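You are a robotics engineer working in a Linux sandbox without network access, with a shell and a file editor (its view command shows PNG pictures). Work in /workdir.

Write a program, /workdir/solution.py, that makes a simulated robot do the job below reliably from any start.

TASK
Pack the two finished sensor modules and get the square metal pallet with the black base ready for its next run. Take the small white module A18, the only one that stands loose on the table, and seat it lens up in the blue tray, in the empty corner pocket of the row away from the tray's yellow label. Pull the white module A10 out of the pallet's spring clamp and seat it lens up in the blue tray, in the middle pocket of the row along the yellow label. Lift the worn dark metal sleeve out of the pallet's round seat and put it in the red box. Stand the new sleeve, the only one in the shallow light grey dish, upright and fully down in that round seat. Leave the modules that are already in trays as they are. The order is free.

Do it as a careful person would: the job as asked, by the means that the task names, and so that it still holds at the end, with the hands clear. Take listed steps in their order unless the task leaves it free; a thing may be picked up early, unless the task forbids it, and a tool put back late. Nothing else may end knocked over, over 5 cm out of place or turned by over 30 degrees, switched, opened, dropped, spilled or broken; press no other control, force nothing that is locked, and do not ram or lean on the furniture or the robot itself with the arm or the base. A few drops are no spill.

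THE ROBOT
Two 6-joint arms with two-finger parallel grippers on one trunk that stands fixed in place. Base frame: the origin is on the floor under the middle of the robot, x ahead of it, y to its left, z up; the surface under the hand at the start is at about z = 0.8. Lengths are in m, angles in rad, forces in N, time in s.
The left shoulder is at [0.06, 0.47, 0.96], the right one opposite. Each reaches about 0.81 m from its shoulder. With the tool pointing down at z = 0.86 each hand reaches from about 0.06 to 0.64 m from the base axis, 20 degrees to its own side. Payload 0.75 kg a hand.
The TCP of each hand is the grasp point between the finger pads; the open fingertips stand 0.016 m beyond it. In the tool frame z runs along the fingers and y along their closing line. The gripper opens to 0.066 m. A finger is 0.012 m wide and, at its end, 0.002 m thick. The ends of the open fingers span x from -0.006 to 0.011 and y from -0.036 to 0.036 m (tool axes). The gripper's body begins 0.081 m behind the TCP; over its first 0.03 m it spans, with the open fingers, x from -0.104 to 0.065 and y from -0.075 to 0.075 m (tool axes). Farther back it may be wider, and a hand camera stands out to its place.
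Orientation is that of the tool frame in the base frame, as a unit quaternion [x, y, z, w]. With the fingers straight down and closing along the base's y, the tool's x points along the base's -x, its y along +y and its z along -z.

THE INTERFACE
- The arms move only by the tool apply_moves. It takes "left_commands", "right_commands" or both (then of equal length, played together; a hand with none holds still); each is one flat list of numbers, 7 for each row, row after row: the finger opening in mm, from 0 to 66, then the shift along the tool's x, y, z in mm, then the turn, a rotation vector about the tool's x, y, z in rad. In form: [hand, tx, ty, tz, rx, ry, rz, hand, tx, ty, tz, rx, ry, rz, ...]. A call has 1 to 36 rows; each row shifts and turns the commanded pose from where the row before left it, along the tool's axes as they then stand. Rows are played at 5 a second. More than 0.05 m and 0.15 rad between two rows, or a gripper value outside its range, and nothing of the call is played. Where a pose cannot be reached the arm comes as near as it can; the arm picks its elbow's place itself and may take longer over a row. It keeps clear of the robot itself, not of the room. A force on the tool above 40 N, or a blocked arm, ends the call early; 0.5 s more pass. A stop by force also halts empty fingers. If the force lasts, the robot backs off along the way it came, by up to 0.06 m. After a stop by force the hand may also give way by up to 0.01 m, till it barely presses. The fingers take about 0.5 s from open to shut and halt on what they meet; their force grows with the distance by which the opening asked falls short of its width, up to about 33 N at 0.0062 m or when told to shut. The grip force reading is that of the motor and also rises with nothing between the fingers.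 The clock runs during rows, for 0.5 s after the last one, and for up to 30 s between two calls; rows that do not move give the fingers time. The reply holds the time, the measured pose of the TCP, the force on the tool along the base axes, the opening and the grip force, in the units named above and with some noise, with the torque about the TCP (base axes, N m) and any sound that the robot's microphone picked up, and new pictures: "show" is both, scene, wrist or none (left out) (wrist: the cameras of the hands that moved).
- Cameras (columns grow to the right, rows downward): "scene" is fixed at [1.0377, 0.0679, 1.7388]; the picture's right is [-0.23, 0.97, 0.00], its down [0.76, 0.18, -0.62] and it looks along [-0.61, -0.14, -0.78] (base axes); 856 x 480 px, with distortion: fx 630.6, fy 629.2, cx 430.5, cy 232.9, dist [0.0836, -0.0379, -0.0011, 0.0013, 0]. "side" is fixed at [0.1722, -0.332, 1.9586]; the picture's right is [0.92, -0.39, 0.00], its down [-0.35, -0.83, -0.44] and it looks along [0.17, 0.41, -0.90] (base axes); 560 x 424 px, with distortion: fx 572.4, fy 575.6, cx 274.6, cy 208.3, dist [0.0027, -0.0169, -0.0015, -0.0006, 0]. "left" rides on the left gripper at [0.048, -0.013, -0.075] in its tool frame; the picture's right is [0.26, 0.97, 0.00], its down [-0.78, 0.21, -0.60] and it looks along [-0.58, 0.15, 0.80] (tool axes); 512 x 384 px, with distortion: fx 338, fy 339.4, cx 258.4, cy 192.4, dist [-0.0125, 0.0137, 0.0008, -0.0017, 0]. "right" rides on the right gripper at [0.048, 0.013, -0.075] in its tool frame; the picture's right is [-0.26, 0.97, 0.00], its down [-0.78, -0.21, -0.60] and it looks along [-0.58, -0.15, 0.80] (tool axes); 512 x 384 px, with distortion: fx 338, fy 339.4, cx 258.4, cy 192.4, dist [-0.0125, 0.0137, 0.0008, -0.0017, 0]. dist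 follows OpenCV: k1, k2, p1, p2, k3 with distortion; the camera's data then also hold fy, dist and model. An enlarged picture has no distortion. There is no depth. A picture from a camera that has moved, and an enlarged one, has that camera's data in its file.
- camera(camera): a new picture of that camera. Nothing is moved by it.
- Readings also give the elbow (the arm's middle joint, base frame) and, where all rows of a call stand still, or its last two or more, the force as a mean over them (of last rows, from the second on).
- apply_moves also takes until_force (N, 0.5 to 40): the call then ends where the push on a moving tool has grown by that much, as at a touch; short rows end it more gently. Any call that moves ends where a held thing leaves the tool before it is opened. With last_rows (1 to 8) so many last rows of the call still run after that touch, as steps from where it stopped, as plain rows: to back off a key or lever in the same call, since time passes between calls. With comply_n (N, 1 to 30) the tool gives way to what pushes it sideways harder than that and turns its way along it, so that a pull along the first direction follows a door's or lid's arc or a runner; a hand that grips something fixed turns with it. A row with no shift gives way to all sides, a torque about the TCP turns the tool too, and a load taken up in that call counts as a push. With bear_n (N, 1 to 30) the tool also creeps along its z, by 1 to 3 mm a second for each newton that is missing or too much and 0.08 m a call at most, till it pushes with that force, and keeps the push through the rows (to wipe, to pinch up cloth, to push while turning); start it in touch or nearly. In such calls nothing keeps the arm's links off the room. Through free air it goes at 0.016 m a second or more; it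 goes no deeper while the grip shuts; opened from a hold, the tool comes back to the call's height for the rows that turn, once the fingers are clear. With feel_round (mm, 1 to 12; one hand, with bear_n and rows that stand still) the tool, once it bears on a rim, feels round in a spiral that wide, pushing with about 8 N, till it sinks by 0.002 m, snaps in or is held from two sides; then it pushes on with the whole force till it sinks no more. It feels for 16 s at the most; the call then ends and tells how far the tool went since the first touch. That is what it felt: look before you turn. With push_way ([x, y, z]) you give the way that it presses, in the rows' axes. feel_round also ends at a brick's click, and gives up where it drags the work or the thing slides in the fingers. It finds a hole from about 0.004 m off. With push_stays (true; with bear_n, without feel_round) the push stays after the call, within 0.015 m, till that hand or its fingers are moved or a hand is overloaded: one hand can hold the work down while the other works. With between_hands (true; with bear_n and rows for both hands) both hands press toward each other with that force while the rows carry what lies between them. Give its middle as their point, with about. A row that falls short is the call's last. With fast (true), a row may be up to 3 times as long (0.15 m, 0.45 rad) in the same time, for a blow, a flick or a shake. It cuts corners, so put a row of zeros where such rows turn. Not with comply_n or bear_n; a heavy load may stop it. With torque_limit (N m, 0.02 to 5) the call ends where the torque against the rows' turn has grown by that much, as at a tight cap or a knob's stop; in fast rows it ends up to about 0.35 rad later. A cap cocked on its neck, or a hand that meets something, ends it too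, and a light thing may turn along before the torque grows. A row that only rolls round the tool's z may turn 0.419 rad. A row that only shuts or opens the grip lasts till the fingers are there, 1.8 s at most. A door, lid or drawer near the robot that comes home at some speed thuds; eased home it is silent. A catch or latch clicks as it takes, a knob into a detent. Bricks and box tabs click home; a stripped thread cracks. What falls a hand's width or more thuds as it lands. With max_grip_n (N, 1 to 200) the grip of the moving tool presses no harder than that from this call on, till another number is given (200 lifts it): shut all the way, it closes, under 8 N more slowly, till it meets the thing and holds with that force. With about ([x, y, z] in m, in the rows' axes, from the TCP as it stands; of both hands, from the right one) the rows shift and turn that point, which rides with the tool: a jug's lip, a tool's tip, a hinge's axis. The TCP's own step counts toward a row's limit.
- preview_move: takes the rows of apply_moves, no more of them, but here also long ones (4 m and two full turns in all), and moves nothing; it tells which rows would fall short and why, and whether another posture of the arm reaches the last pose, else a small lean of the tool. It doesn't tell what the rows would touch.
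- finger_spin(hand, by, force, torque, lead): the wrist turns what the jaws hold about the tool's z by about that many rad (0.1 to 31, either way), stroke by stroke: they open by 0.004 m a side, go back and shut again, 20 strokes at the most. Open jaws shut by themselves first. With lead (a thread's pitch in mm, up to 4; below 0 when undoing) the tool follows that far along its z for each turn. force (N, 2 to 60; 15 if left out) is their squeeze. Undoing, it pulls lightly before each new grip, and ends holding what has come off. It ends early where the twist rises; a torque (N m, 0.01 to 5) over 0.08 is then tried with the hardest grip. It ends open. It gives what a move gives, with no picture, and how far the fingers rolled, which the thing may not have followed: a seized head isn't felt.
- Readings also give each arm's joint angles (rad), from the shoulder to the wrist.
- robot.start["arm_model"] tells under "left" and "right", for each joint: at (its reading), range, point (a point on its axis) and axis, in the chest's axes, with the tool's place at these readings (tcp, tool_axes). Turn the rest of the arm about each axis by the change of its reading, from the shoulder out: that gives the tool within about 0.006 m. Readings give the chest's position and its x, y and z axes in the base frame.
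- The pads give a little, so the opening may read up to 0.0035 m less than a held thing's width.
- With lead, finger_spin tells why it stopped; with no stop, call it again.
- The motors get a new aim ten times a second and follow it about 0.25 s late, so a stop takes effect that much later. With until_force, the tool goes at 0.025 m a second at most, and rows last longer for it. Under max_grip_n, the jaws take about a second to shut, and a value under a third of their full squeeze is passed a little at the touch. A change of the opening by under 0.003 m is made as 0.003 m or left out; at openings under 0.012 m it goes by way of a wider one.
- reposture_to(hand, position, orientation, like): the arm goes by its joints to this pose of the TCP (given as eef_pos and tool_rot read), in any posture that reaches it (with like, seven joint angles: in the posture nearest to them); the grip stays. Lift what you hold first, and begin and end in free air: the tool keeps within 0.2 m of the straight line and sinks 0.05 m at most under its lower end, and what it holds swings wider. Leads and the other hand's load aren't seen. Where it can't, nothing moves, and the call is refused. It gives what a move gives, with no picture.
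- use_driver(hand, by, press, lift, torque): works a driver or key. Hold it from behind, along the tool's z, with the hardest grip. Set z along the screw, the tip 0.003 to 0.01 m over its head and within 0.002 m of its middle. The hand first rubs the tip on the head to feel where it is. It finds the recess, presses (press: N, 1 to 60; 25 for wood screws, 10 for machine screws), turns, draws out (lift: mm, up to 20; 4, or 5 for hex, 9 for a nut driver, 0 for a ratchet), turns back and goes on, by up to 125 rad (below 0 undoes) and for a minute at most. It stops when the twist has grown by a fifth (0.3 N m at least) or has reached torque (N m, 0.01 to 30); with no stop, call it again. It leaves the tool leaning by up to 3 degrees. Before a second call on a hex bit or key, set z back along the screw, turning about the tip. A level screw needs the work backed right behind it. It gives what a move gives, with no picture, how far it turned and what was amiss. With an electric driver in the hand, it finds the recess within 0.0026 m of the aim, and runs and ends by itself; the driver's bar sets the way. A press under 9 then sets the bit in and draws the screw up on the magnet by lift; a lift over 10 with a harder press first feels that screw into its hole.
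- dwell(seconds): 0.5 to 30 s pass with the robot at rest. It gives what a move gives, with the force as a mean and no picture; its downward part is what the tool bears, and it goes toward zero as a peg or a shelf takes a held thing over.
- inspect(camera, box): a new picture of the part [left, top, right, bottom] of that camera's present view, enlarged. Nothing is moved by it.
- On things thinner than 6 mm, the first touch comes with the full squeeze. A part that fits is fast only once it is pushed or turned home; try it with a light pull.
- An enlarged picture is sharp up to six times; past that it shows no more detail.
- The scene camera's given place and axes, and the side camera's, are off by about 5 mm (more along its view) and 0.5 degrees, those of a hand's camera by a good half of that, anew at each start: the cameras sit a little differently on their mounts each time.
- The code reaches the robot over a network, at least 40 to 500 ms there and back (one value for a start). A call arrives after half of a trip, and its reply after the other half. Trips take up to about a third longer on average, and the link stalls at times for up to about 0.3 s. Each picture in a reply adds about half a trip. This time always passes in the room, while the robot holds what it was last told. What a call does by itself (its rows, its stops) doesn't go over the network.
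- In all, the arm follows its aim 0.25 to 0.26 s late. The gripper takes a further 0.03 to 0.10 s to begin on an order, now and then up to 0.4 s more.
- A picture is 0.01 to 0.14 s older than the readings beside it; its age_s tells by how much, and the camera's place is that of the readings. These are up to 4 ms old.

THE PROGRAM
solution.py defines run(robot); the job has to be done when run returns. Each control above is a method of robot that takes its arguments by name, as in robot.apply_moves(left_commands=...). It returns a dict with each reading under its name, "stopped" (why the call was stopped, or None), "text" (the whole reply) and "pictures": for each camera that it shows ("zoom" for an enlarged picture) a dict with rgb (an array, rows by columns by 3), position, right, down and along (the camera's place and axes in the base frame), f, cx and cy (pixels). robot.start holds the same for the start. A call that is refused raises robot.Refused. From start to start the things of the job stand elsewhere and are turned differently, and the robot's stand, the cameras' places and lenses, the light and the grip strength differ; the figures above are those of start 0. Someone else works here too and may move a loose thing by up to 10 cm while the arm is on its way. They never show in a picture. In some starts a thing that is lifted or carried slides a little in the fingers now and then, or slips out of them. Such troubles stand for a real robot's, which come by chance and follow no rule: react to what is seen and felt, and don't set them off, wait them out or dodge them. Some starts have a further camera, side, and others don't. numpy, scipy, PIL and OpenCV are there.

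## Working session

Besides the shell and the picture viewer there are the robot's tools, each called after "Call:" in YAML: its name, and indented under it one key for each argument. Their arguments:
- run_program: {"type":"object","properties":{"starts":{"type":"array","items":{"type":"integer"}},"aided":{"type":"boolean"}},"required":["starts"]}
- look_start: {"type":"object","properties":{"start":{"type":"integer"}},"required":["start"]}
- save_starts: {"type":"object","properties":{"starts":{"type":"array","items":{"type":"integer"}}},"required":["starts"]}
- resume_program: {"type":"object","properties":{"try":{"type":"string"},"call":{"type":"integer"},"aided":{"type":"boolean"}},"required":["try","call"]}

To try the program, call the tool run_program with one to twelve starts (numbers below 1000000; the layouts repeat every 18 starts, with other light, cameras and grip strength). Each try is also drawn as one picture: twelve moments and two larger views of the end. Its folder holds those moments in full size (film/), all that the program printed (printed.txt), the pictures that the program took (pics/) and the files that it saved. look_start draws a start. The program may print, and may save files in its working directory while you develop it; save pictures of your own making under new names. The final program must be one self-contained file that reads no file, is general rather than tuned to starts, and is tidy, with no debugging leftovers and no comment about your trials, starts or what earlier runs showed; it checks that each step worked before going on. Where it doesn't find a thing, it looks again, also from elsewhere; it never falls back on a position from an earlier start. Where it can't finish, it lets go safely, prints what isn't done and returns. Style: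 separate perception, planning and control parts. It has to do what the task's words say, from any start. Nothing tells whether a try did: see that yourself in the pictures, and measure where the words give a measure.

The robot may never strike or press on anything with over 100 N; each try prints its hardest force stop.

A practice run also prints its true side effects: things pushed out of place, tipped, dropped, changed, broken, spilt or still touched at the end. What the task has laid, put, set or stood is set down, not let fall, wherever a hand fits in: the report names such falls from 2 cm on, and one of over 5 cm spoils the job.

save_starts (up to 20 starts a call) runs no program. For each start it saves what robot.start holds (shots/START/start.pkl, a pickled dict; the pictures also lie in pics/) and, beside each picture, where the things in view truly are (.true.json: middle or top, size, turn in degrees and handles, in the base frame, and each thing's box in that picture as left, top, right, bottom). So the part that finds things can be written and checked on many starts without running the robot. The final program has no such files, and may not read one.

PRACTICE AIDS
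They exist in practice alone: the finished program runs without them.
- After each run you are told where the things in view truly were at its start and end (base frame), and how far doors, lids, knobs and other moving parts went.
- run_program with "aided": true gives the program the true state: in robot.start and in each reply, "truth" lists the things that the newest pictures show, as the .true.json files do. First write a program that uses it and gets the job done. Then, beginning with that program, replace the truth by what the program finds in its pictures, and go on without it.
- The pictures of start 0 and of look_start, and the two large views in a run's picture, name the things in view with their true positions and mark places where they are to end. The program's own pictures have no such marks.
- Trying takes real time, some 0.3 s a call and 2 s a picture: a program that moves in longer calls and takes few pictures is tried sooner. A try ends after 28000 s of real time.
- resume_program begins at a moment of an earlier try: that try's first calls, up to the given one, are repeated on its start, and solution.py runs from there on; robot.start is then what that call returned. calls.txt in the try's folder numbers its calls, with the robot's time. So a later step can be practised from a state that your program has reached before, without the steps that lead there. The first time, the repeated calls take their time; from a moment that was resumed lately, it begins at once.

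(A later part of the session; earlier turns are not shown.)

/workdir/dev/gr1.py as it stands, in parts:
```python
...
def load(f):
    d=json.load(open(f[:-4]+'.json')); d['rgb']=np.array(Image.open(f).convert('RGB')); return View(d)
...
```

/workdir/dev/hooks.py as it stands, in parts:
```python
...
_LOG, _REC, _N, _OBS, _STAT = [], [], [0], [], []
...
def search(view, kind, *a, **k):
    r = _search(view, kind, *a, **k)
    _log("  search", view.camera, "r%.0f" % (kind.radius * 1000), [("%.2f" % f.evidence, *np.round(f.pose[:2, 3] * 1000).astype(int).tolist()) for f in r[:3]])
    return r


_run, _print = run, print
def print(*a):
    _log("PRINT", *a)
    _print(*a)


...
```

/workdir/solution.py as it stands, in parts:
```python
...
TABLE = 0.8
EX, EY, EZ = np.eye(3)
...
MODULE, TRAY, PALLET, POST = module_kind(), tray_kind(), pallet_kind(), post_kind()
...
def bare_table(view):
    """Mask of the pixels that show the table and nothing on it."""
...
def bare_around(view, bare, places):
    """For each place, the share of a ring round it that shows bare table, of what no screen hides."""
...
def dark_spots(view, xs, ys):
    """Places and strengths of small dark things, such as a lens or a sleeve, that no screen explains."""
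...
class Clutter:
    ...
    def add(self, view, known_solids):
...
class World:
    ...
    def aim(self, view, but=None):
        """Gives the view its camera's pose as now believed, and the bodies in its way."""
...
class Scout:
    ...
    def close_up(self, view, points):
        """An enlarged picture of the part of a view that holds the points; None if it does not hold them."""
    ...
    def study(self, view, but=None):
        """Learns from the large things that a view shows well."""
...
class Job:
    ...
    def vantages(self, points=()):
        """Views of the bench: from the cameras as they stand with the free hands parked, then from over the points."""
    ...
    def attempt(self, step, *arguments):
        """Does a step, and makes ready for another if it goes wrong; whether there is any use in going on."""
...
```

View /workdir/runs/032_start216/pics/225_zoom.png

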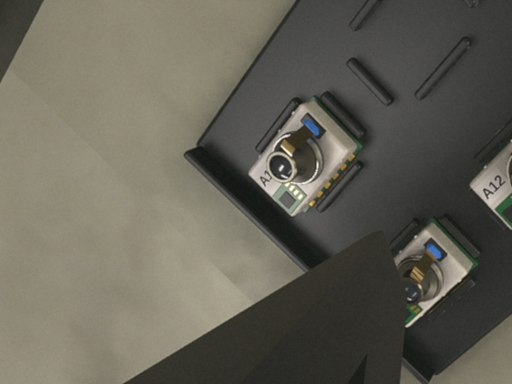

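```bash
cd /workdir && cat src/p2_shape.py && cat dev/lib.py && cat dev/hooks.py && ls shots | tr '\n' ' ' && python3 -c "
import json
d=json.load(open('shots/0/pics/000_scene.true.json'))
print(json.dumps(d)[:2500])"
```

```text
# ======================================================================== shapes

# How the colour (log RGB) inside an edge differs from the colour outside; zeros if not known.
ANY = np.zeros(3)
BRIGHT = unit([1, 1, 1])
DARK = -BRIGHT
GREEN = unit([-0.8, 0.7, -0.1])
DEEP_GREEN = unit([-1, -0.4, -0.7])
BLUE = unit([-1, -0.2, 0.7])
YELLOW = unit([1, 0.5, -0.8])
RED = unit([0.5, -0.8, -0.8])
# Some edges only show where their outward side faces the eye, others only where it faces away.
NEAR, FAR = 1, -1


class Shape:
    """What a thing looks like: points along its edges, and the bodies that can hide them.

    Each edge keeps the `detail` in force when it was added: how wide the feature is that it bounds.
    """

    def __init__(self, spacing):
        self.spacing = spacing
        self.detail = 100
        self.rows = np.zeros((0, 14))
        self.solids = []
        self.barrels = []
        self.patches = []

    @staticmethod
    def _rows(points, along, outward, tone, only=0, detail=100):
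        parts = np.broadcast_arrays(points * MM, unit(along), unit(outward), tone)
        return np.c_[np.hstack(parts), np.tile((only, detail * MM), (len(points), 1))]

    def _add(self, *edge):
        self.rows = np.vstack([self.rows, self._rows(*edge, self.detail)])

    def _count(self, length):
        return max(2, round(length / self.spacing))

    def line(self, a, b, outward=EZ, tone=ANY, trim=0.5, only=0):
        a, b = np.array(a, float), np.array(b, float)
        length = np.linalg.norm(b - a)
        count = self._count(length - 2 * trim)
        steps = trim + (np.arange(count) + 0.5) / count * (length - 2 * trim)
        self._add(a + steps[:, None] * unit(b - a), b - a, outward, tone, only)

    def rectangle(self, xs, ys, z, tone=ANY, trim=0.5, below=False, sides="xXyY", only=0):
        """The outline of a level face; with below, the lower edges of four upright faces."""
        (x0, x1), (y0, y1) = xs, ys
        edges = {"x": ((x0, y0, z), (x0, y1, z), -EX), "X": ((x1, y0, z), (x1, y1, z), EX),
                 "y": ((x0, y0, z), (x1, y0, z), -EY), "Y": ((x0, y1, z), (x1, y1, z), EY)}
        for a, b, outward in (edges[side] for side in sides):
            self.line(a, b, -EZ if below else outward, tone, trim, only)

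    def circle(self, x, y, z, radius, tone=ANY, only=0, droop=0.0):
        """A level circle; with droop, more of it counts as facing away from an eye above it."""
        count = max(8, self._count(2 * math.pi * radius))
        angles = np.arange(count) * 2 * math.pi / count
        radial = np.c_[np.cos(angles), np.sin(angles), np.zeros(count)]
        self._add((x, y, z) + radius * radial, np.cross(EZ, radial), radial - droop * EZ, tone, only)

    def corners(self, x, y, zs, tone=ANY):
        """The upright edges of a block about the z axis, where they are part of its outline."""
        for sx, sy in itertools.product((1, -1), repeat=2):
            for outward in (sx * EX, sy * EY):
                self.line((sx * x, sy * y, zs[0]), (sx * x, sy * y, zs[1]), outward, tone, 0, FAR)

    def block(self, xs, ys, zs, top=ANY, foot=ANY, upright=True, trim=0.5):
        self.solids.append(Solid.box(xs, ys, zs))
        if top is not None:
            self.rectangle(xs, ys, zs[1], top, trim)
        if foot is not None:
            self.rectangle(xs, ys, zs[0], foot, trim, below=True)
        if upright:
            for x, y in itertools.product(xs, ys):
                self.line((x, y, zs[0]), (x, y, zs[1]), EX, ANY, trim)

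    def barrel(self, x, y, radius, zs, tone=ANY):
        """An upright cylinder, whose outline depends on where it is seen from."""
        self.solids.append(Solid.round(x, y, radius, zs))
        self.barrels.append((np.array([x, y, 0.0]) * MM, radius * MM, zs, tone))

    def paint(self, xs, ys, z, hue):
        """A level patch whose colour (log RGB) leans well toward a hue."""
        grid = itertools.product(np.linspace(*xs, 4), np.linspace(*ys, 8), [z])
        self.patches.append((np.array(list(grid)) * MM, hue))

    def edges_from(self, eye):
        """Rows of (point, direction, outward, tone, near or far, detail) as seen from the eye."""
        rows = [self.rows]
        for centre, radius, (z0, z1), tone in self.barrels:
            toward = (eye - centre) * (1, 1, 0)
            cosine = radius / max(np.linalg.norm(toward), 1e-6)
            if cosine > 0.7:
                continue
            count = self._count(z1 - z0)
            heights = z0 + (np.arange(count) + 0.5) / count * (z1 - z0)
            for sine in (math.sqrt(1 - cosine ** 2), -math.sqrt(1 - cosine ** 2)):
                outward = cosine * unit(toward) + sine * np.cross(EZ, unit(toward))
                points = (centre + radius * outward) / MM + heights[:, None] * EZ
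                rows.append(self._rows(points, EZ, outward, tone))
        return np.vstack(rows)
import glob,pickle,sys,json,os
sys.path.insert(0,'/workdir/dev')
exec(''.join(open(f).read() for f in sorted(glob.glob('/workdir/src/p*.py'))))
np.set_printoptions(precision=3,suppress=True,linewidth=170)
from mont import mont
def pics(run):
    L=pickle.load(open(f'/workdir/runs/{run}/log.pkl','rb')); o={}
    for e in L:
        if e['kind']=='pic':
            for k,c in e['rep']['pictures'].items():
                o[f"{e['side']}_{e['tag']}{'_z' if k=='zoom' else ''}"]=dict(c,state=e.get('state'),side=e['side'])
    return o
def draw(view,items,s=1,crop=None):
    im=cv2.resize(view.rgb[...,::-1].copy(),None,fx=s,fy=s,interpolation=cv2.INTER_CUBIC)
    for shape,T in items:
        o=Outline(view,shape,T)
        if not len(o): continue
        off,w=o.matches(1.0)
        for p,k in zip(o.pixels,w):
            cv2.circle(im,tuple(np.round(((p+.5)*s-.5)*8).astype(int)),5,(0,255,0) if k>0.4 else (0,0,255),-1,cv2.LINE_AA,3)
    return im
def things(start):
    t=json.load(open(f'/workdir/shots/{start}/pics/000_scene.true.json'))['things']
    d={k:np.array(t[i].get('centre',t[i].get('top'))) for i,k in enumerate(['A18','pk18','A10','pk10','worn','box','new','seat'])}
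    o=dict(A18=standing(*d['A18'][:2],t[0]['yaw']*DEG),box=standing(*d['box'][:2],t[5]['yaw']*DEG),
      pallet=standing(d['seat'][0]-.021,d['seat'][1]-.012),tray=standing(d['pk10'][0]+.027,d['pk10'][1]),
      A10=standing(*d['A10'][:2],-90*DEG,.859),A17=standing(d['pk10'][0]+.054,d['pk10'][1]+.054,-90*DEG,.805),
      worn=standing(*d['worn'][:2],0,.847),new=standing(*d['new'][:2],0,.804),dish=standing(*d['new'][:2],-86*DEG))
    return o
def tri(views,pix,origin):
    A=np.zeros((3,3));b=np.zeros(3);rs=[]
    for v,p in zip(views,pix):
        e=v.pose[:3,3]; r=unit(v.on_level([p],0.5)[0]-e); M=np.eye(3)-np.outer(r,r); A+=M;b+=M@e; rs.append((M,e))
    X=np.linalg.solve(A,b)
    return (X-origin)*1000,max(np.linalg.norm(M@(X-e)) for M,e in rs)*1000
KINDS=dict(pallet=PALLET,tray=TRAY,box=BOX,dish=DISH,post=POST,A18=MODULE,A10=MODULE,worn=WORN_SLEEVE,new=NEW_SLEEVE)
def load_plan(path):
    vals,hands,names,hosts,cl=pickle.load(open(path,'rb'))
    w=World(pickle.load(open('/workdir/shots/0/start.pkl','rb')))
    for n in names: w.enter(n,KINDS.get(n,MODULE),vals[n],spread(MM,DEG))
    w.belief.values.update(vals); w.hosts=hosts; w.clutter.__dict__.update(cl)
    for s,h in w.hands.items(): h.joints,h.opening,h.mount,h.held,h.hold=hands[s]
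    return w


# ---------------------------------------------------------------- dev hooks
import pickle as _pk, traceback as _tb, time as _time, os as _os
np.set_printoptions(precision=1, suppress=True, linewidth=200)
_LOG, _REC, _N, _OBS, _STAT = [], [], [0], [], []
_DRAW = _os.environ.get("DRAW")


def _log(*a):
    _LOG.append(f"[{_N[0]}] " + " ".join(str(x) for x in a))


def _d(A, B):
    d = difference(A, B)
    return np.r_[d[:3] * 1000, d[3:] / DEG]


class _Robot:
    def __init__(s, r):
        s.r, s.start, s.Refused = r, r.start, r.Refused
        _REC.append(("start", {}, s._slim(r.start)))

    def _slim(s, rep):
        rep = dict(rep)
        rep["pictures"] = {k: dict(c, rgb=cv2.imencode(".png", np.asarray(c["rgb"]))[1]) if not _DRAW else None for k, c in rep.get("pictures", {}).items()}
        return rep

    def __getattr__(s, name):
        def call(**kw):
            _N[0] += 1
            rep = getattr(s.r, name)(**kw)
            _REC.append((name, kw, s._slim(rep)))
            _watch(rep)
            extra = [l for l in rep["text"].split("\n") if l and not l.startswith(("time", "left", "right", "chest"))]
            if name == "apply_moves" and extra: _log("TEXT", extra)
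            if name == "apply_moves":
                side = "left" if "left_commands" in kw else "right"
                _log("move", side[0], "t=%.0f" % rep["time"], "rows", len(kw[side + "_commands"]) // 7, "open %.1f" % (rep[side + "_opening"] * 1000), "F", np.array(rep[side + "_wrist_force"]))
            return rep
        return call


def _overlay(view, shape, T, tag):
    if not _DRAW: return
    im = cv2.resize(view.rgb[..., ::-1].copy(), None, fx=2, fy=2, interpolation=cv2.INTER_CUBIC)
    o = Outline(view, shape, T)
    if len(o):
        for p, k in zip(o.pixels, o.matches(1.0)[1]):
            cv2.circle(im, tuple(np.round(((p + .5) * 2 - .5) * 8).astype(int)), 8, (0, 255, 0) if k > 0.4 else (0, 0, 255), -1, cv2.LINE_AA, 3)
    cv2.imwrite(f"{_DRAW}/{_N[0]:03d}_{tag}.jpg", im)


def _wrap(cls, name):
    def deco(f):
        old = getattr(cls, name)
        setattr(cls, name, lambda *a, **k: f(old, *a, **k))
    return deco


@_wrap(World, "observe")
def _(old, w, view, name, **k):
    rel = inverse(view.pose) @ w[name]
    seen = old(w, view, name, **k)
    fit = _FITS[-1]
    if fit.count and not isinstance(name, tuple):
        _OBS.append((_N[0], name, view.camera, view.pose.copy(), inverse(view.pose) @ w[name], fit.score if seen else -1, [s.planes.astype(np.float32) for s in view.screens]))
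    if fit.count:
        _log("  obs", view.camera[:2], name, "sc %.2f n %d sh %.2f" % (fit.score, fit.count, fit.share), "sd %.1f chi %.0f" % _STAT[-1], "inn", _d(rel, inverse(view.pose) @ w[name]), "" if seen else "UNSEEN")
        _overlay(view, w.kinds[name].shape, w[name], str(name))
    return seen


@_wrap(World, "doubt")
def _(old, w, side, q, name):
    r = old(w, side, q, name)
    _log("  doubt", side, name, "%.1f" % (r * 1000))
    return r


@_wrap(World, "take_hold")
def _(old, w, view, name):
    old(w, view, name)
    h = w.hands[view.camera]
    _log("HOLD", name, "n", len(h.sight.rows), "mid", apply(h.hold, (0, 0, 0.01)) * 1000, "axis", h.hold[:3, 2] / DEG)
    _overlay(view, h.sight, w[name], "hold")


@_wrap(World, "observe_held")
def _(old, w, view, in_touch):
    h = w.hands[view.camera]
    H = h.hold
    _FITS.clear()
    fit = old(w, view, in_touch)
    still, slid = _FITS[0], _FITS[min(1, len(_FITS) - 1)]
    T = w.tool(h.side) @ H
    _log("  held", h.held, "still %.2f slid %.2f" % (still.evidence, slid.evidence), _d(T, slid.pose), "SLID" if h.hold is not H else "", _truth(h.held), _bel(w, h.held))
    _overlay(view, h.sight, w[h.held], "held")
    return fit


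@_wrap(World, "let_go")
def _(old, w, view, *a):
    name = w.hands[view.camera].held
    T = w[name]
    old(w, view, *a)
    _log("  LETGO", name, "settled %.2f askew %.2f" % tuple(f.evidence for f in _FITS[-2:]), _d(T, _FITS[-2].pose), _d(T, _FITS[-1].pose), _truth(name))
    _overlay(view, w.hands[view.camera].sight, w[name], "letgo")


_FITS, _locate = [], locate


def locate(*a):
    _FITS[:] = _FITS[-7:] + [_locate(*a)]
    return _FITS[-1]


_IDX = {"A18": (0, 1), "A10": (2, 3), "worn": (4, 5), "new": (6, 7)}
_LAST = {}


def _truth(name):
    t = _REC[-1][2].get("truth")
    if not t or len(t) < 8 or t[7]["name"] != "round pallet seat": return ""
    a, b = (t[i] for i in _IDX[name])
    return "true %s tilt %s" % (np.round((np.array(a["centre"]) - b.get("top", b.get("centre"))) * 1000).astype(int), a["tilt"])


def _watch(rep):
    t = rep.get("truth")
    if not t or len(t) < 8 or t[7]["name"] != "round pallet seat": return
    for i, n in enumerate(("A18", "pk18", "A10", "pk10", "worn", "box", "new", "seat")):
        p = np.array(t[i].get("centre", t[i].get("top")))
        held = any(rep.get(s + "_gripper_force", 0) > 5 and np.linalg.norm(p - rep[s + "_eef_pos"]) < 0.06 for s in SIDES)
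        if "left_opening" not in rep: held = _LAST.get(n, (0, 0))[1]
        if n in _LAST and not held and np.linalg.norm(p - _LAST[n][0]) > 0.0025:
            _log("TRUTH", n, "was held" if _LAST[n][1] else "moved", np.round(_LAST[n][0] * 1000).astype(int), np.round(p * 1000).astype(int), "tilt", t[i].get("tilt"), "yaw", t[i]["yaw"])
        _LAST[n] = p, held


@_wrap(World, "try_pose")
def _(old, w, view, kind, T, cov, ties=None):
    r = old(w, view, kind, T, cov, ties)
    st = difference(r[0].pose, r[1].pose)
    _STAT[:] = [(1000 * math.sqrt(np.linalg.eigvalsh(r[0].covariance[:3, :3]).max()), st[:5] @ np.linalg.solve(r[0].covariance[:5, :5], st[:5]))]
    if ties is None: _log("  try", view.camera[:2], (T[:2, 3] * 1000), "sc %.2f n %d sh %.2f" % (r[1].score, r[1].count, r[1].share))
    return r


@_wrap(World, "calibrate")
def _(old, w, view):
    m = w.hands[view.camera].mount
    fit = old(w, view)
    _log("  cal", view.camera, "%.2f" % fit.score, _d(m, w.hands[view.camera].mount))
    return fit


@_wrap(Arm, "follow")
def _(old, a, path, *x, **k):
    q0 = a.hand.joints.copy()
    r = old(a, path, *x, **k)
    _log("  bend %.2f dq" % (path[-1][2] - STRAIGHT_ELBOW), np.round((path[-1] - q0) * 1000).astype(int), "miss", (path[-1] - a.hand.joints) * 1000, "mm", (forward(a.side, a.hand.joints) - forward(a.side, path[-1]))[:3, 3] * 1000)
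    return r


@_wrap(Planner, "carriage")
def _(old, p, name, goal):
    _pk.dump((p.world.belief.values, {s: (h.joints, h.opening, h.mount, h.held, h.hold) for s, h in p.world.hands.items()}, list(p.world.kinds), p.world.hosts, p.world.clutter.__dict__), open(f"{_DRAW or '.'}/plan{_N[0]:03d}.pkl", "wb"))
    r = old(p, name, goal)
    if r is None: return _log("PLAN", name, "none")
    g, pl = r
    _log("PLAN", name, g.side, "w %.0f tilt %.0f r %.1f" % (g.width * 1000, math.degrees(math.asin(g.pose[2, 0])), g.roughness), "to", pl.host, pl.pose(p.world)[:3, 3] * 1000, "yaw %.0f" % (yaw_of(pl.pose(p.world)) / DEG))
    return g, pl


@_wrap(Planner, "haul")
def _(old, p, name):
    r = old(p, name)
    if r: _log("PLAN haul", r[0].side, "r %.1f tilt %.0f" % (r[0].roughness, math.degrees(math.asin(r[0].pose[2, 0]))), _d(p.world[name], r[1] @ inverse(r[0].pose)))
    return r


@_wrap(Job, "steer")
def _(old, j, *a, **k):
    n = _N[0]
    r = old(j, *a, **k)
    _log("STEER", _N[0] - n, "miss", r * 1000)
    return r


@_wrap(Job, "put")
def _(old, j, side, place, **k):
    name = j.world.hands[side].held
    r = old(j, side, place, **k)
    _log("PUT", name, _d(place.pose(j.world), j.world[name]), _truth(name), "play", j.arms[side].play.state[6:] * 1000, "err", j.world.belief[side][:6] / DEG, j.world.belief[side][6:] * 1000)
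    return r


@_wrap(Job, "survey")
def _(old, j):
    old(j)
    _log("SURVEY", {n: (*np.round(j.world[n][:2, 3] * 1000).astype(int).tolist(), round(yaw_of(j.world[n]) / DEG)) for n in j.world.kinds}, j.filled)


_search = search


def search(view, kind, *a, **k):
    r = _search(view, kind, *a, **k)
    _log("  search", view.camera, "r%.0f" % (kind.radius * 1000), [("%.2f" % f.evidence, *np.round(f.pose[:2, 3] * 1000).astype(int).tolist()) for f in r[:3]])
    return r


_run, _print = run, print


def print(*a):
    _log("PRINT", *a)
    _print(*a)


def run(robot):
    t0 = _time.process_time()
    try:
        _run(_Robot(robot))
    except BaseException:
        _log(_tb.format_exc())
        _print(_tb.format_exc()[-600:])
    finally:
        _log("cpu %.0f" % (_time.process_time() - t0))
        open(f"{_DRAW}/log.txt" if _DRAW else "log.txt", "w").write("\n".join(_LOG) + "\n")
        if not _DRAW: _pk.dump(_REC, open("rec.pkl", "wb"))
        _pk.dump(_OBS, open(f"{_DRAW}/obs.pkl" if _DRAW else "obs.pkl", "wb"))



@_wrap(World, "_find_in_hand")
def _(old, w, view):
    h = w.hands[view.camera]
    T = w[h.held]
    old(w, view)
    _log("CAUGHT", h.held, [round(f.evidence, 2) for f in _FITS[-3:]], _d(T, w[h.held]), _truth(h.held))
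    _overlay(view, h.sight, w[h.held], "caught")


def _bel(w, name):
    if name != "new" or "pallet" not in w: return ""
    t = _REC[-1][2].get("truth")
    b = (apply(w[name], (0, 0, 0.0113)) - (w["pallet"] @ SEAT)[:3, 3]) * 1000
    return "bel %s" % b
0 1 10 11 12 13 14 15 16 17 2 3 4 5 6 7 8 9 {"time_s": 0.0, "things": [{"name": "sensor module", "centre": [0.564, -0.031, 0.814], "size": [0.034, 0.022, 0.027], "yaw": 37.0, "tilt": 0, "foot_top_z": [0.8, 0.827], "box": [425, 337, 445, 362]}, {"name": "blue module tray back right pocket", "top": [0.448, -0.124, 0.805], "size": [0.037, 0.025], "yaw": -90.0}, {"name": "sensor module", "centre": [0.381, 0.126, 0.872], "size": [0.034, 0.022, 0.027], "yaw": -90.0, "tilt": 0, "foot_top_z": [0.859, 0.886], "box": [539, 247, 560, 263]}, {"name": "blue module tray front middle pocket", "top": [0.394, -0.07, 0.805], "size": [0.037, 0.025], "yaw": -90.0}, {"name": "worn lens sleeve", "centre": [0.432, 0.142, 0.858], "size": [0.015, 0.014, 0.023], "yaw": -90.0, "tilt": 0, "foot_top_z": [0.847, 0.87], "box": [550, 278, 561, 292]}, {"name": "red reject box", "centre": [0.408, 0.353, 0.817], "size": [0.084, 0.115, 0.034], "yaw": -44.0, "tilt": 0, "foot_top_z": [0.8, 0.834], "box": [638, 272, 731, 354]}, {"name": "lens sleeve", "centre": [0.606, 0.185, 0.815], "size": [0.015, 0.014, 0.023], "yaw": -90.0, "tilt": 0, "foot_top_z": [0.804, 0.827], "box": [561, 393, 574, 408]}, {"name": "round pallet seat", "top": [0.432, 0.142, 0.847], "size": [0.017, 0.017], "yaw": -90.0}, {"name": "return button", "centre": [0.544, -0.652, 0.855], "handles": [[0.544, -0.652, 0.859]], "moves": "slides", "axis": [0.0, 0.0, -1.0], "now": -0.0, "shut_open": [0.0, 0.003], "box": [74, 245, 86, 255]}, {"name": "feed button", "centre": [0.544, -0.705, 0.855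], "handles": [[0.544, -0.705, 0.859]], "moves": "slides", "axis": [0.0, 0.0, -1.0], "now": -0.0, "shut_open": [0.0, 0.003], "box": [45, 240, 58, 249]}, {"name": "emergency stop button", "centre": [0.56, -0.772, 0.881], "handles": [[0.56, -0.772, 0.883]], "moves": "slides", "axis": [0.0, 0.0, -1.0], "now": 0.0, "shut_open": [0.0, 0.007], "box": [-13, 226, 15, 247]}, {"name": "nest jaw", "centre": [0.391, 0.095, 0.852], "moves": "slides", "axis": [-1.0, 0.0, 0.0], "now": 0.0004, "shut_open": [0.0, 0.006], "box": [515, 248, 561, 287]}, {"name": "test button", "centre": [0.542, -0.555, 0.843], "handles": [[0.542, -0.555, 0.847]], "moves": "slides", "axis": [0.0, 0.0, -1.0], "now": -0.0, "shut_open": [0.0, 0.003], "box": [131, 259, 142, 269]}, {"name": "nest switch", "centre": [0.595, -0.65, 0.861], "handles": [[0.595, -0.65, 0.867]], "moves": "turns", "axis": [0.0, 0.0, -1.0], "pivot": [0.595, -0.65, 0.852], "now": 0.0, "shut_open": [0.0, 90.0], "box": [51, 263, 73, 283]}, {"name": "workpie
```

```bash
cd /workdir && python3 -c "
import cv2,numpy as np
ims=[cv2.imread(f'shots/{i}/pics/000_scene.png')[130:480,130:780] for i in (0,1,2,3,4,5,6,7,8)]
ims=[cv2.resize(i,None,fx=0.9,fy=0.9,interpolation=cv2.INTER_AREA) for i in ims]
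cv2.imwrite('v/m_scene9.jpg',np.vstack([np.hstack(ims[k:k+3]) for k in (0,3,6)]))
cv2.imwrite('v/m_scene9.png',np.vstack([np.hstack(ims[k:k+3]) for k in (0,3,6)]))
"
```

```text
(no output)
```

View /workdir/v/m_scene9.png

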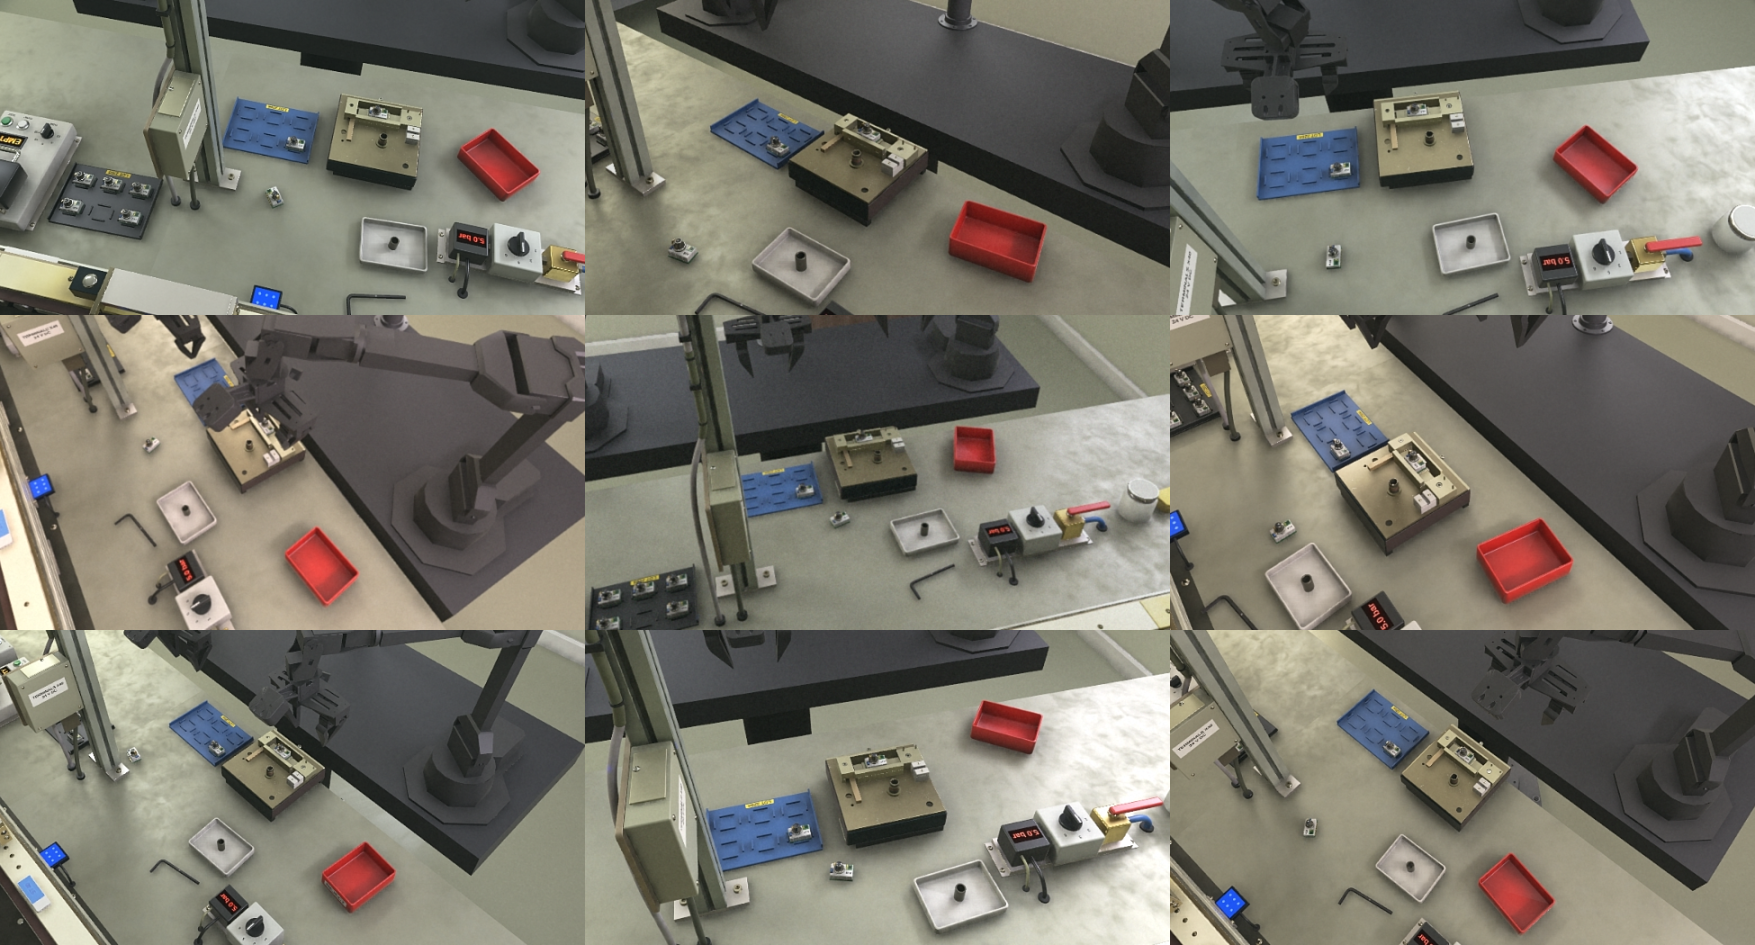

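```bash
cd /workdir && cat > dev/ribdata.py <<'EOF'


# ---------------------------------------------------------------- rib data (dev only)
def _test(j):
    w, s = j.world, j.scout
    j.attempt(j.survey)
    a18 = np.array(_REC[0][2]["truth"][0]["centre"])
    out = []
    pts = [np.array(p + (TABLE,)) for p in ((0.6, -0.3), (0.5, -0.35), (0.62, -0.2))] + [a18 * (1, 1, 0) + TABLE * EZ + d for d in ((0, 0, 0), (0.03, -0.06, 0))]
    for view in j.vantages(pts):
        s.study(view)
        w.aim(view, but="A18")
        spots, strengths = dark_spots(view, *s.AREA)
        if not len(spots): continue
        bare = bare_around(view, bare_table(view), spots)
        n = 0
        for spot, b in zip(spots, bare):
            near = np.linalg.norm(spot - a18[:2]) < 0.03
            if not (near or (spot[1] < -0.2 and spot[0] > 0.4)): continue
            spans = np.add.outer(spot, (-0.018, 0.018))
            box = np.array(list(itertools.product(*(spans + (-0.02, 0.02)), (TABLE, TABLE + 0.03))))
            fits = search(view, MODULE, *spans, TABLE, count=2)
            if not near and (not fits or fits[0].evidence < 0.15): continue
            close = s.close_up(view, box)
            if close is None: continue
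            w.aim(close, but="A18")
            fits = search(close, MODULE, *spans, TABLE, count=6)
            if fits:
                close._slopes = {}
                out.append(dict(cam=view.camera, near=near, bare=b, T=fits[0].pose, ev=fits[0].evidence, share=fits[0].share, rgb=close.rgb, pose=close.pose, focal=close.focal, centre=close.centre, screens=[(x.corners) for x in close.screens]))
    _pk.dump(out, open("ribs.pkl", "wb"))
    _print(len(out))


Job.run = _test
EOF
cat src/p*.py dev/hooks.py dev/ribdata.py > solution.py; python3 -c "import ast;ast.parse(open('solution.py').read())"
```

```text
(no output)
```

Call:
run_program:
  starts: [0,1,3,4,5,8]
  aided: true

```text
start 0: the program ran to its end; ended at 150 s after 47 calls; force stops 0; side effects: none; picture: runs/036_start0/film.png
truly, at the start (base frame, m): sensor module middle [0.564, -0.031, 0.814], turned 37.0 degrees; blue module tray back right pocket top [0.448, -0.124, 0.805], turned -90.0 degrees; sensor module middle [0.381, 0.126, 0.872], turned -90.0 degrees; blue module tray front middle pocket top [0.394, -0.07, 0.805], turned -90.0 degrees; worn lens sleeve middle [0.432, 0.142, 0.858], turned -90.0 degrees; red reject box middle [0.408, 0.353, 0.817], turned -44.0 degrees; lens sleeve middle [0.606, 0.185, 0.815], turned -90.0 degrees; round pallet seat top [0.432, 0.142, 0.847], turned -90.0 degrees; return button middle [0.544, -0.652, 0.855], slid to -0.0 (shut 0.0, open 0.003); feed button middle [0.544, -0.705, 0.855], slid to -0.0 (shut 0.0, open 0.003); emergency stop button middle [0.56, -0.772, 0.881], slid to 0.0 (shut 0.0, open 0.007); nest jaw middle [0.391, 0.095, 0.852], slid to 0.0004 (shut 0.0, open 0.006); test button middle [0.542,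 -0.555, 0.843], slid to -0.0 (shut 0.0, open 0.003); nest switch middle [0.595, -0.65, 0.861], turned to 0.0 degrees (shut 0.0, open 90.0); workpiece pallet middle [0.411, 0.13, 0.835], turned -90.0 degrees; store button middle [0.542, -0.522, 0.843], slid to -0.0 (shut 0.0, open 0.003)
truly, at the end (base frame, m): sensor module middle [0.564, -0.031, 0.814], turned 37.0 degrees; blue module tray back right pocket top [0.448, -0.124, 0.805], turned -90.0 degrees; sensor module middle [0.381, 0.126, 0.872], turned -90.0 degrees; blue module tray front middle pocket top [0.394, -0.07, 0.805], turned -90.0 degrees; worn lens sleeve middle [0.432, 0.142, 0.858], turned -90.0 degrees; red reject box middle [0.408, 0.353, 0.817], turned -44.0 degrees; lens sleeve middle [0.606, 0.185, 0.815], turned -90.0 degrees; round pallet seat top [0.432, 0.142, 0.847], turned -90.0 degrees; blue module tray middle [0.421, -0.07, 0.807], turned -90.0 degrees; sensor module middle [0.448, -0.016, 0.819], turned -90.0 degrees; nest jaw middle [0.391, 0.095, 0.852], slid to 0.0004 (shut 0.0, open 0.006); workpiece pallet middle [0.411, 0.13, 0.835], turned -90.0 degrees; sensor module middle [0.608, -0.269, 0.819], turned -89.0 degrees; sensor module middle [0.662, -0.267, 0.819], turned -89.0 degrees; sensor module middle [0.609, -0.323, 0.819], turned -89.0 degrees; black module tray middle [0.636, -0.322, 0.807], turned -89.0 degrees
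truly, parts that move: return button slides from 0 (shut) to 3 (open) mm: -0 at the start, -0 to -0 on the way, -0 at the end; feed button slides from 0 (shut) to 3 (open) mm: -0 at the start, -0 to -0 on the way, -0 at the end; emergency stop button slides from 0 (shut) to 7 (open) mm: 0 at the start, 0 to 0 on the way, 0 at the end; nest jaw slides from 0 (shut) to 6 (open) mm: 0.4 at the start, 0.4 to 0.4 on the way, 0.4 at the end; test button slides from 0 (shut) to 3 (open) mm: -0 at the start, -0 to -0 on the way, -0 at the end; nest switch turns from 0 (shut) to 90 (open) degrees: 0 at the start, 0 to 0 on the way, 0 at the end; store button slides from 0 (shut) to 3 (open) mm: -0 at the start, -0 to -0 on the way, -0 at the end; trim dial turns from -90 (shut) to 90 (open) degrees: 0 at the start, 0 to 0 on the way, 0 at the end
24

start 1: the program ran to its end; ended at 168 s after 48 calls; force stops 0; side effects: none; picture: runs/036_start1/film.png
truly, at the start (base frame, m): sensor module middle [0.602, 0.039, 0.814], turned -76.0 degrees; blue module tray back right pocket top [0.362, -0.124, 0.805], turned -90.0 degrees; sensor module middle [0.295, 0.126, 0.872], turned -90.0 degrees; blue module tray front middle pocket top [0.308, -0.07, 0.805], turned -90.0 degrees; worn lens sleeve middle [0.346, 0.142, 0.858], turned -90.0 degrees; red reject box middle [0.323, 0.372, 0.817], turned -167.0 degrees; lens sleeve middle [0.52, 0.185, 0.815], turned -90.0 degrees; round pallet seat top [0.346, 0.142, 0.847], turned -90.0 degrees; sensor module middle [0.362, -0.016, 0.819], turned -90.0 degrees; blue module tray middle [0.335, -0.07, 0.807], turned -90.0 degrees; nest jaw middle [0.305, 0.095, 0.852], slid to 0.0004 (shut 0.0, open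 0.006); workpiece pallet middle [0.325, 0.13, 0.835], turned -90.0 degrees; sensor module middle [0.522, -0.269, 0.819], turned -88.0 degrees; sensor module middle [0.576, -0.267, 0.819], turned -88.0 degrees; sensor module middle [0.523, -0.323, 0.819], turned -88.0 degrees; black module tray middle [0.55, -0.322, 0.807], turned -88.0 degrees
truly, at the end (base frame, m): sensor module middle [0.602, 0.039, 0.814], turned -76.0 degrees; blue module tray back right pocket top [0.362, -0.124, 0.805], turned -90.0 degrees; sensor module middle [0.295, 0.126, 0.872], turned -90.0 degrees; blue module tray front middle pocket top [0.308, -0.07, 0.805], turned -90.0 degrees; worn lens sleeve middle [0.346, 0.142, 0.858], turned -90.0 degrees; red reject box middle [0.323, 0.372, 0.817], turned -167.0 degrees; lens sleeve middle [0.52, 0.185, 0.815], turned -90.0 degrees; round pallet seat top [0.346, 0.142, 0.847], turned -90.0 degrees; sensor module middle [0.362, -0.016, 0.819], turned -90.0 degrees; nest jaw middle [0.305, 0.095, 0.852], slid to 0.0004 (shut 0.0, open 0.006); blue module tray middle [0.335, -0.07, 0.807], turned -90.0 degrees; workpiece pallet middle [0.325, 0.13, 0.835], turned -90.0 degrees; sleeve dish middle [0.52, 0.185, 0.808], turned -86.0 degrees; sensor module middle [0.522, -0.269, 0.819], turned -88.0 degrees; hex key middle [0.625, 0.17, 0.802], turned -78.0 degrees; sensor module middle [0.576, -0.267, 0.819], turned -88.0 degrees
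truly, parts that move: nest jaw slides from 0 (shut) to 6 (open) mm: 0.4 at the start, 0.4 to 0.4 on the way, 0.4 at the end; trim dial turns from -90 (shut) to 90 (open) degrees: 0 at the start, 0 to 0 on the way, 0 at the end; pressure knob turns from -90 (shut) to 45 (open) degrees: 0 at the start, 0 to 0 on the way, 0 at the end; store button slides from 0 (shut) to 3 (open) mm: -0 at the start, -0 to -0 on the way, -0 at the end; tester hood turns from 0 (shut) to 105 (open) degrees: -0 at the start, -0 to -0 on the way, -0 at the end; air valve lever turns from 0 (shut) to 90 (open) degrees: 0 at the start, 0 to 0 on the way, 0 at the end
20

start 3: the program ran to its end; ended at 182 s after 55 calls; force stops 0; side effects: none; picture: runs/036_start3/film.png
truly, at the start (base frame, m): sensor module middle [0.484, -0.002, 0.814], turned 19.0 degrees; blue module tray back right pocket top [0.327, -0.124, 0.805], turned -90.0 degrees; sensor module middle [0.26, 0.126, 0.872], turned -90.0 degrees; blue module tray front middle pocket top [0.273, -0.07, 0.805], turned -90.0 degrees; worn lens sleeve middle [0.311, 0.142, 0.858], turned -90.0 degrees; red reject box middle [0.317, 0.416, 0.817], turned 7.0 degrees; lens sleeve middle [0.485, 0.185, 0.815], turned -90.0 degrees; round pallet seat top [0.311, 0.142, 0.847], turned -90.0 degrees; sensor module middle [0.327, -0.016, 0.819], turned -90.0 degrees; blue module tray middle [0.3, -0.07, 0.807], turned -90.0 degrees; nest jaw middle [0.27, 0.095, 0.852], slid to 0.0004 (shut 0.0, open 0.006); workpiece pallet middle [0.29, 0.13, 0.835], turned -90.0 degrees; pressure knob middle [0.535, 0.37, 0.866], turned to 0.0 degrees (shut -90.0, open 45.0); sleeve dish middle [0.485, 0.185,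 0.808], turned -86.0 degrees; sensor module middle [0.487, -0.269, 0.819], turned -89.0 degrees; sensor module middle [0.541, -0.267, 0.819], turned -89.0 degrees
truly, at the end (base frame, m): sensor module middle [0.484, -0.002, 0.814], turned 19.0 degrees; blue module tray back right pocket top [0.327, -0.124, 0.805], turned -90.0 degrees; sensor module middle [0.26, 0.126, 0.872], turned -90.0 degrees; blue module tray front middle pocket top [0.273, -0.07, 0.805], turned -90.0 degrees; worn lens sleeve middle [0.311, 0.142, 0.858], turned -90.0 degrees; red reject box middle [0.317, 0.416, 0.817], turned 7.0 degrees; lens sleeve middle [0.485, 0.185, 0.815], turned -90.0 degrees; round pallet seat top [0.311, 0.142, 0.847], turned -90.0 degrees; sensor module middle [0.327, -0.016, 0.819], turned -90.0 degrees; blue module tray middle [0.3, -0.07, 0.807], turned -90.0 degrees; nest jaw middle [0.27, 0.095, 0.852], slid to 0.0004 (shut 0.0, open 0.006); sensor module middle [0.487, -0.269, 0.819], turned -89.0 degrees; workpiece pallet middle [0.29, 0.13, 0.835], turned -90.0 degrees; sensor module middle [0.541, -0.267, 0.819], turned -89.0 degrees; sensor module middle [0.488, -0.323, 0.819], turned -89.0 degrees; black module tray middle [0.515, -0.322, 0.807], turned -89.0 degrees
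truly, parts that move: nest jaw slides from 0 (shut) to 6 (open) mm: 0.4 at the start, 0.4 to 0.4 on the way, 0.4 at the end; pressure knob turns from -90 (shut) to 45 (open) degrees: 0 at the start, 0 to 0 on the way, 0 at the end; trim dial turns from -90 (shut) to 90 (open) degrees: 0 at the start, 0 to 0 on the way, 0 at the end; air valve lever turns from 0 (shut) to 90 (open) degrees: 0 at the start, 0 to 0 on the way, 0 at the end; store button slides from 0 (shut) to 3 (open) mm: -0 at the start, -0 to -0 on the way, -0 at the end; tester hood turns from 0 (shut) to 105 (open) degrees: -0 at the start, -0 to -0 on the way, -0 at the end
30

start 4: the program ran to its end; ended at 155 s after 54 calls; force stops 0; side effects: none; picture: runs/036_start4/film.png
truly, at the start (base frame, m): sensor module middle [0.45, 0.037, 0.814], turned -74.0 degrees; blue module tray back right pocket top [0.363, -0.124, 0.805], turned -90.0 degrees; sensor module middle [0.296, 0.126, 0.872], turned -90.0 degrees; blue module tray front middle pocket top [0.309, -0.07, 0.805], turned -90.0 degrees; worn lens sleeve middle [0.347, 0.142, 0.858], turned -90.0 degrees; red reject box middle [0.334, 0.365, 0.817], turned -112.0 degrees; lens sleeve middle [0.521, 0.185, 0.815], turned -90.0 degrees; round pallet seat top [0.347, 0.142, 0.847], turned -90.0 degrees; nest jaw middle [0.306, 0.095, 0.852], slid to 0.0004 (shut 0.0, open 0.006); sensor module middle [0.363, -0.016, 0.819], turned -90.0 degrees; blue module tray middle [0.336, -0.07, 0.807], turned -90.0 degrees; workpiece pallet middle [0.326, 0.13, 0.835], turned -90.0 degrees; sleeve dish middle [0.521, 0.185, 0.808], turned -86.0 degrees; sensor module middle [0.523, -0.269, 0.819], turned -89.0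 degrees; pressure knob middle [0.585, 0.37, 0.866], turned to 0.0 degrees (shut -90.0, open 45.0); sensor module middle [0.524, -0.323, 0.819], turned -89.0 degrees
truly, at the end (base frame, m): sensor module middle [0.45, 0.037, 0.814], turned -74.0 degrees; blue module tray back right pocket top [0.363, -0.124, 0.805], turned -90.0 degrees; sensor module middle [0.296, 0.126, 0.872], turned -90.0 degrees; blue module tray front middle pocket top [0.309, -0.07, 0.805], turned -90.0 degrees; worn lens sleeve middle [0.347, 0.142, 0.858], turned -90.0 degrees; red reject box middle [0.334, 0.365, 0.817], turned -112.0 degrees; lens sleeve middle [0.521, 0.185, 0.815], turned -90.0 degrees; round pallet seat top [0.347, 0.142, 0.847], turned -90.0 degrees; sensor module middle [0.363, -0.016, 0.819], turned -90.0 degrees; blue module tray middle [0.336, -0.07, 0.807], turned -90.0 degrees; nest jaw middle [0.306, 0.095, 0.852], slid to 0.0004 (shut 0.0, open 0.006); workpiece pallet middle [0.326, 0.13, 0.835], turned -90.0 degrees; sleeve dish middle [0.521, 0.185, 0.808], turned -86.0 degrees; sensor module middle [0.523, -0.269, 0.819], turned -89.0 degrees; hex key middle [0.626, 0.17, 0.802], turned -78.0 degrees; sensor module middle [0.577, -0.267, 0.819], turned -89.0 degrees
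truly, parts that move: nest jaw slides from 0 (shut) to 6 (open) mm: 0.4 at the start, 0.4 to 0.4 on the way, 0.4 at the end; pressure knob turns from -90 (shut) to 45 (open) degrees: 0 at the start, 0 to 0 on the way, 0 at the end; air valve lever turns from 0 (shut) to 90 (open) degrees: 0 at the start, 0 to 0 on the way, 0 at the end; trim dial turns from -90 (shut) to 90 (open) degrees: 0 at the start, 0 to 0 on the way, 0 at the end; tester hood turns from 0 (shut) to 105 (open) degrees: -0 at the start, -0 to -0 on the way, -0 at the end; store button slides from 0 (shut) to 3 (open) mm: -0 at the start, -0 to -0 on the way, -0 at the end; test button slides from 0 (shut) to 3 (open) mm: -0 at the start, -0 to -0 on the way, -0 at the end
28

start 5: the program ran to its end; ended at 171 s after 57 calls; force stops 0; side effects: none; picture: runs/036_start5/film.png
truly, at the start (base frame, m): sensor module middle [0.575, 0.077, 0.814], turned 3.0 degrees; blue module tray back right pocket top [0.425, -0.124, 0.805], turned -90.0 degrees; sensor module middle [0.358, 0.126, 0.872], turned -90.0 degrees; blue module tray front middle pocket top [0.371, -0.07, 0.805], turned -90.0 degrees; worn lens sleeve middle [0.409, 0.142, 0.858], turned -90.0 degrees; red reject box middle [0.312, 0.339, 0.817], turned -100.0 degrees; lens sleeve middle [0.583, 0.185, 0.815], turned -90.0 degrees; round pallet seat top [0.409, 0.142, 0.847], turned -90.0 degrees; nest jaw middle [0.368, 0.095, 0.852], slid to 0.0004 (shut 0.0, open 0.006); sensor module middle [0.425, -0.016, 0.819], turned -90.0 degrees; blue module tray middle [0.398, -0.07, 0.807], turned -90.0 degrees; workpiece pallet middle [0.388, 0.13, 0.835], turned -90.0 degrees; sleeve dish middle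 [0.583, 0.185, 0.808], turned -86.0 degrees; sensor module middle [0.585, -0.269, 0.819], turned -88.0 degrees; pressure knob middle [0.535, 0.37, 0.866], turned to 0.0 degrees (shut -90.0, open 45.0); sensor module middle [0.639, -0.267, 0.819], turned -88.0 degrees
truly, at the end (base frame, m): sensor module middle [0.575, 0.077, 0.814], turned 3.0 degrees; blue module tray back right pocket top [0.425, -0.124, 0.805], turned -90.0 degrees; sensor module middle [0.358, 0.126, 0.872], turned -90.0 degrees; blue module tray front middle pocket top [0.371, -0.07, 0.805], turned -90.0 degrees; worn lens sleeve middle [0.409, 0.142, 0.858], turned -90.0 degrees; red reject box middle [0.312, 0.339, 0.817], turned -100.0 degrees; lens sleeve middle [0.583, 0.185, 0.815], turned -90.0 degrees; round pallet seat top [0.409, 0.142, 0.847], turned -90.0 degrees; sensor module middle [0.425, -0.016, 0.819], turned -90.0 degrees; nest jaw middle [0.368, 0.095, 0.852], slid to 0.0004 (shut 0.0, open 0.006); workpiece pallet middle [0.388, 0.13, 0.835], turned -90.0 degrees; sleeve dish middle [0.583, 0.185, 0.808], turned -86.0 degrees; blue module tray middle [0.398, -0.07, 0.807], turned -90.0 degrees; hex key middle [0.688, 0.17, 0.802], turned -78.0 degrees; sensor module middle [0.585, -0.269, 0.819], turned -88.0 degrees; pressure knob middle [0.535, 0.37, 0.866], turned to 0.0 degrees (shut -90.0, open 45.0)
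truly, parts that move: nest jaw slides from 0 (shut) to 6 (open) mm: 0.4 at the start, 0.4 to 0.4 on the way, 0.4 at the end; pressure knob turns from -90 (shut) to 45 (open) degrees: 0 at the start, 0 to 0 on the way, 0 at the end; air valve lever turns from 0 (shut) to 90 (open) degrees: 0 at the start, 0 to 0 on the way, 0 at the end; alcohol dispenser dish slides from 0 (shut) to 5 (open) mm: -0 at the start, -0 to -0 on the way, -0 at the end; trim dial turns from -90 (shut) to 90 (open) degrees: 0 at the start, 0 to 0 on the way, 0 at the end; store button slides from 0 (shut) to 3 (open) mm: -0 at the start, -0 to -0 on the way, -0 at the end; tester hood turns from 0 (shut) to 105 (open) degrees: -0 at the start, -0 to -0 on the way, -0 at the end; pallet stopper slides from 0 (shut) to 12 (open) mm: -0 at the start, -0 to -0 on the way, -0 at the end
31

start 8: the program ran to its end; ended at 161 s after 51 calls; force stops 0; side effects: none; picture: runs/036_start8/film.png
truly, at the start (base frame, m): sensor module middle [0.576, -0.017, 0.814], turned -140.0 degrees; blue module tray back right pocket top [0.347, -0.124, 0.805], turned -90.0 degrees; sensor module middle [0.28, 0.126, 0.872], turned -90.0 degrees; blue module tray front middle pocket top [0.293, -0.07, 0.805], turned -90.0 degrees; worn lens sleeve middle [0.331, 0.142, 0.858], turned -90.0 degrees; red reject box middle [0.414, 0.36, 0.817], turned 171.0 degrees; lens sleeve middle [0.505, 0.185, 0.815], turned -90.0 degrees; round pallet seat top [0.331, 0.142, 0.847], turned -90.0 degrees; return button middle [0.544, -0.652, 0.855], slid to -0.0 (shut 0.0, open 0.003); feed button middle [0.544, -0.705, 0.855], slid to -0.0 (shut 0.0, open 0.003); emergency stop button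 middle [0.56, -0.772, 0.881], slid to 0.0 (shut 0.0, open 0.007); test button middle [0.542, -0.555, 0.843], slid to -0.0 (shut 0.0, open 0.003); nest switch middle [0.595, -0.65, 0.861], turned to 0.0 degrees (shut 0.0, open 90.0); store button middle [0.542, -0.522, 0.843], slid to -0.0 (shut 0.0, open 0.003); nest jaw middle [0.29, 0.095, 0.852], slid to 0.0004 (shut 0.0, open 0.006); workpiece pallet middle [0.31, 0.13, 0.835], turned -90.0 degrees
truly, at the end (base frame, m): sensor module middle [0.576, -0.017, 0.814], turned -140.0 degrees; blue module tray back right pocket top [0.347, -0.124, 0.805], turned -90.0 degrees; sensor module middle [0.28, 0.126, 0.872], turned -90.0 degrees; blue module tray front middle pocket top [0.293, -0.07, 0.805], turned -90.0 degrees; worn lens sleeve middle [0.331, 0.142, 0.858], turned -90.0 degrees; red reject box middle [0.414, 0.36, 0.817], turned 171.0 degrees; lens sleeve middle [0.505, 0.185, 0.815], turned -90.0 degrees; round pallet seat top [0.331, 0.142, 0.847], turned -90.0 degrees; sensor module middle [0.347, -0.016, 0.819], turned -90.0 degrees; blue module tray middle [0.32, -0.07, 0.807], turned -90.0 degrees; sensor module middle [0.507, -0.269, 0.819], turned -89.0 degrees; sensor module middle [0.561, -0.267, 0.819], turned -89.0 degrees; nest jaw middle [0.29, 0.095, 0.852], slid to 0.0004 (shut 0.0, open 0.006); sensor module middle [0.508, -0.323, 0.819], turned -89.0 degrees; workpiece pallet middle [0.31, 0.13, 0.835], turned -90.0 degrees; black module tray middle [0.535, -0.322, 0.807], turned -89.0 degrees
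truly, parts that move: return button slides from 0 (shut) to 3 (open) mm: -0 at the start, -0 to -0 on the way, -0 at the end; feed button slides from 0 (shut) to 3 (open) mm: -0 at the start, -0 to -0 on the way, -0 at the end; emergency stop button slides from 0 (shut) to 7 (open) mm: 0 at the start, 0 to 0 on the way, 0 at the end; test button slides from 0 (shut) to 3 (open) mm: -0 at the start, -0 to -0 on the way, -0 at the end; nest switch turns from 0 (shut) to 90 (open) degrees: 0 at the start, 0 to 0 on the way, 0 at the end; store button slides from 0 (shut) to 3 (open) mm: -0 at the start, -0 to -0 on the way, -0 at the end; nest jaw slides from 0 (shut) to 6 (open) mm: 0.4 at the start, 0.4 to 0.4 on the way, 0.4 at the end; trim dial turns from -90 (shut) to 90 (open) degrees: 0 at the start, 0 to 0 on the way, 0 at the end
27
```

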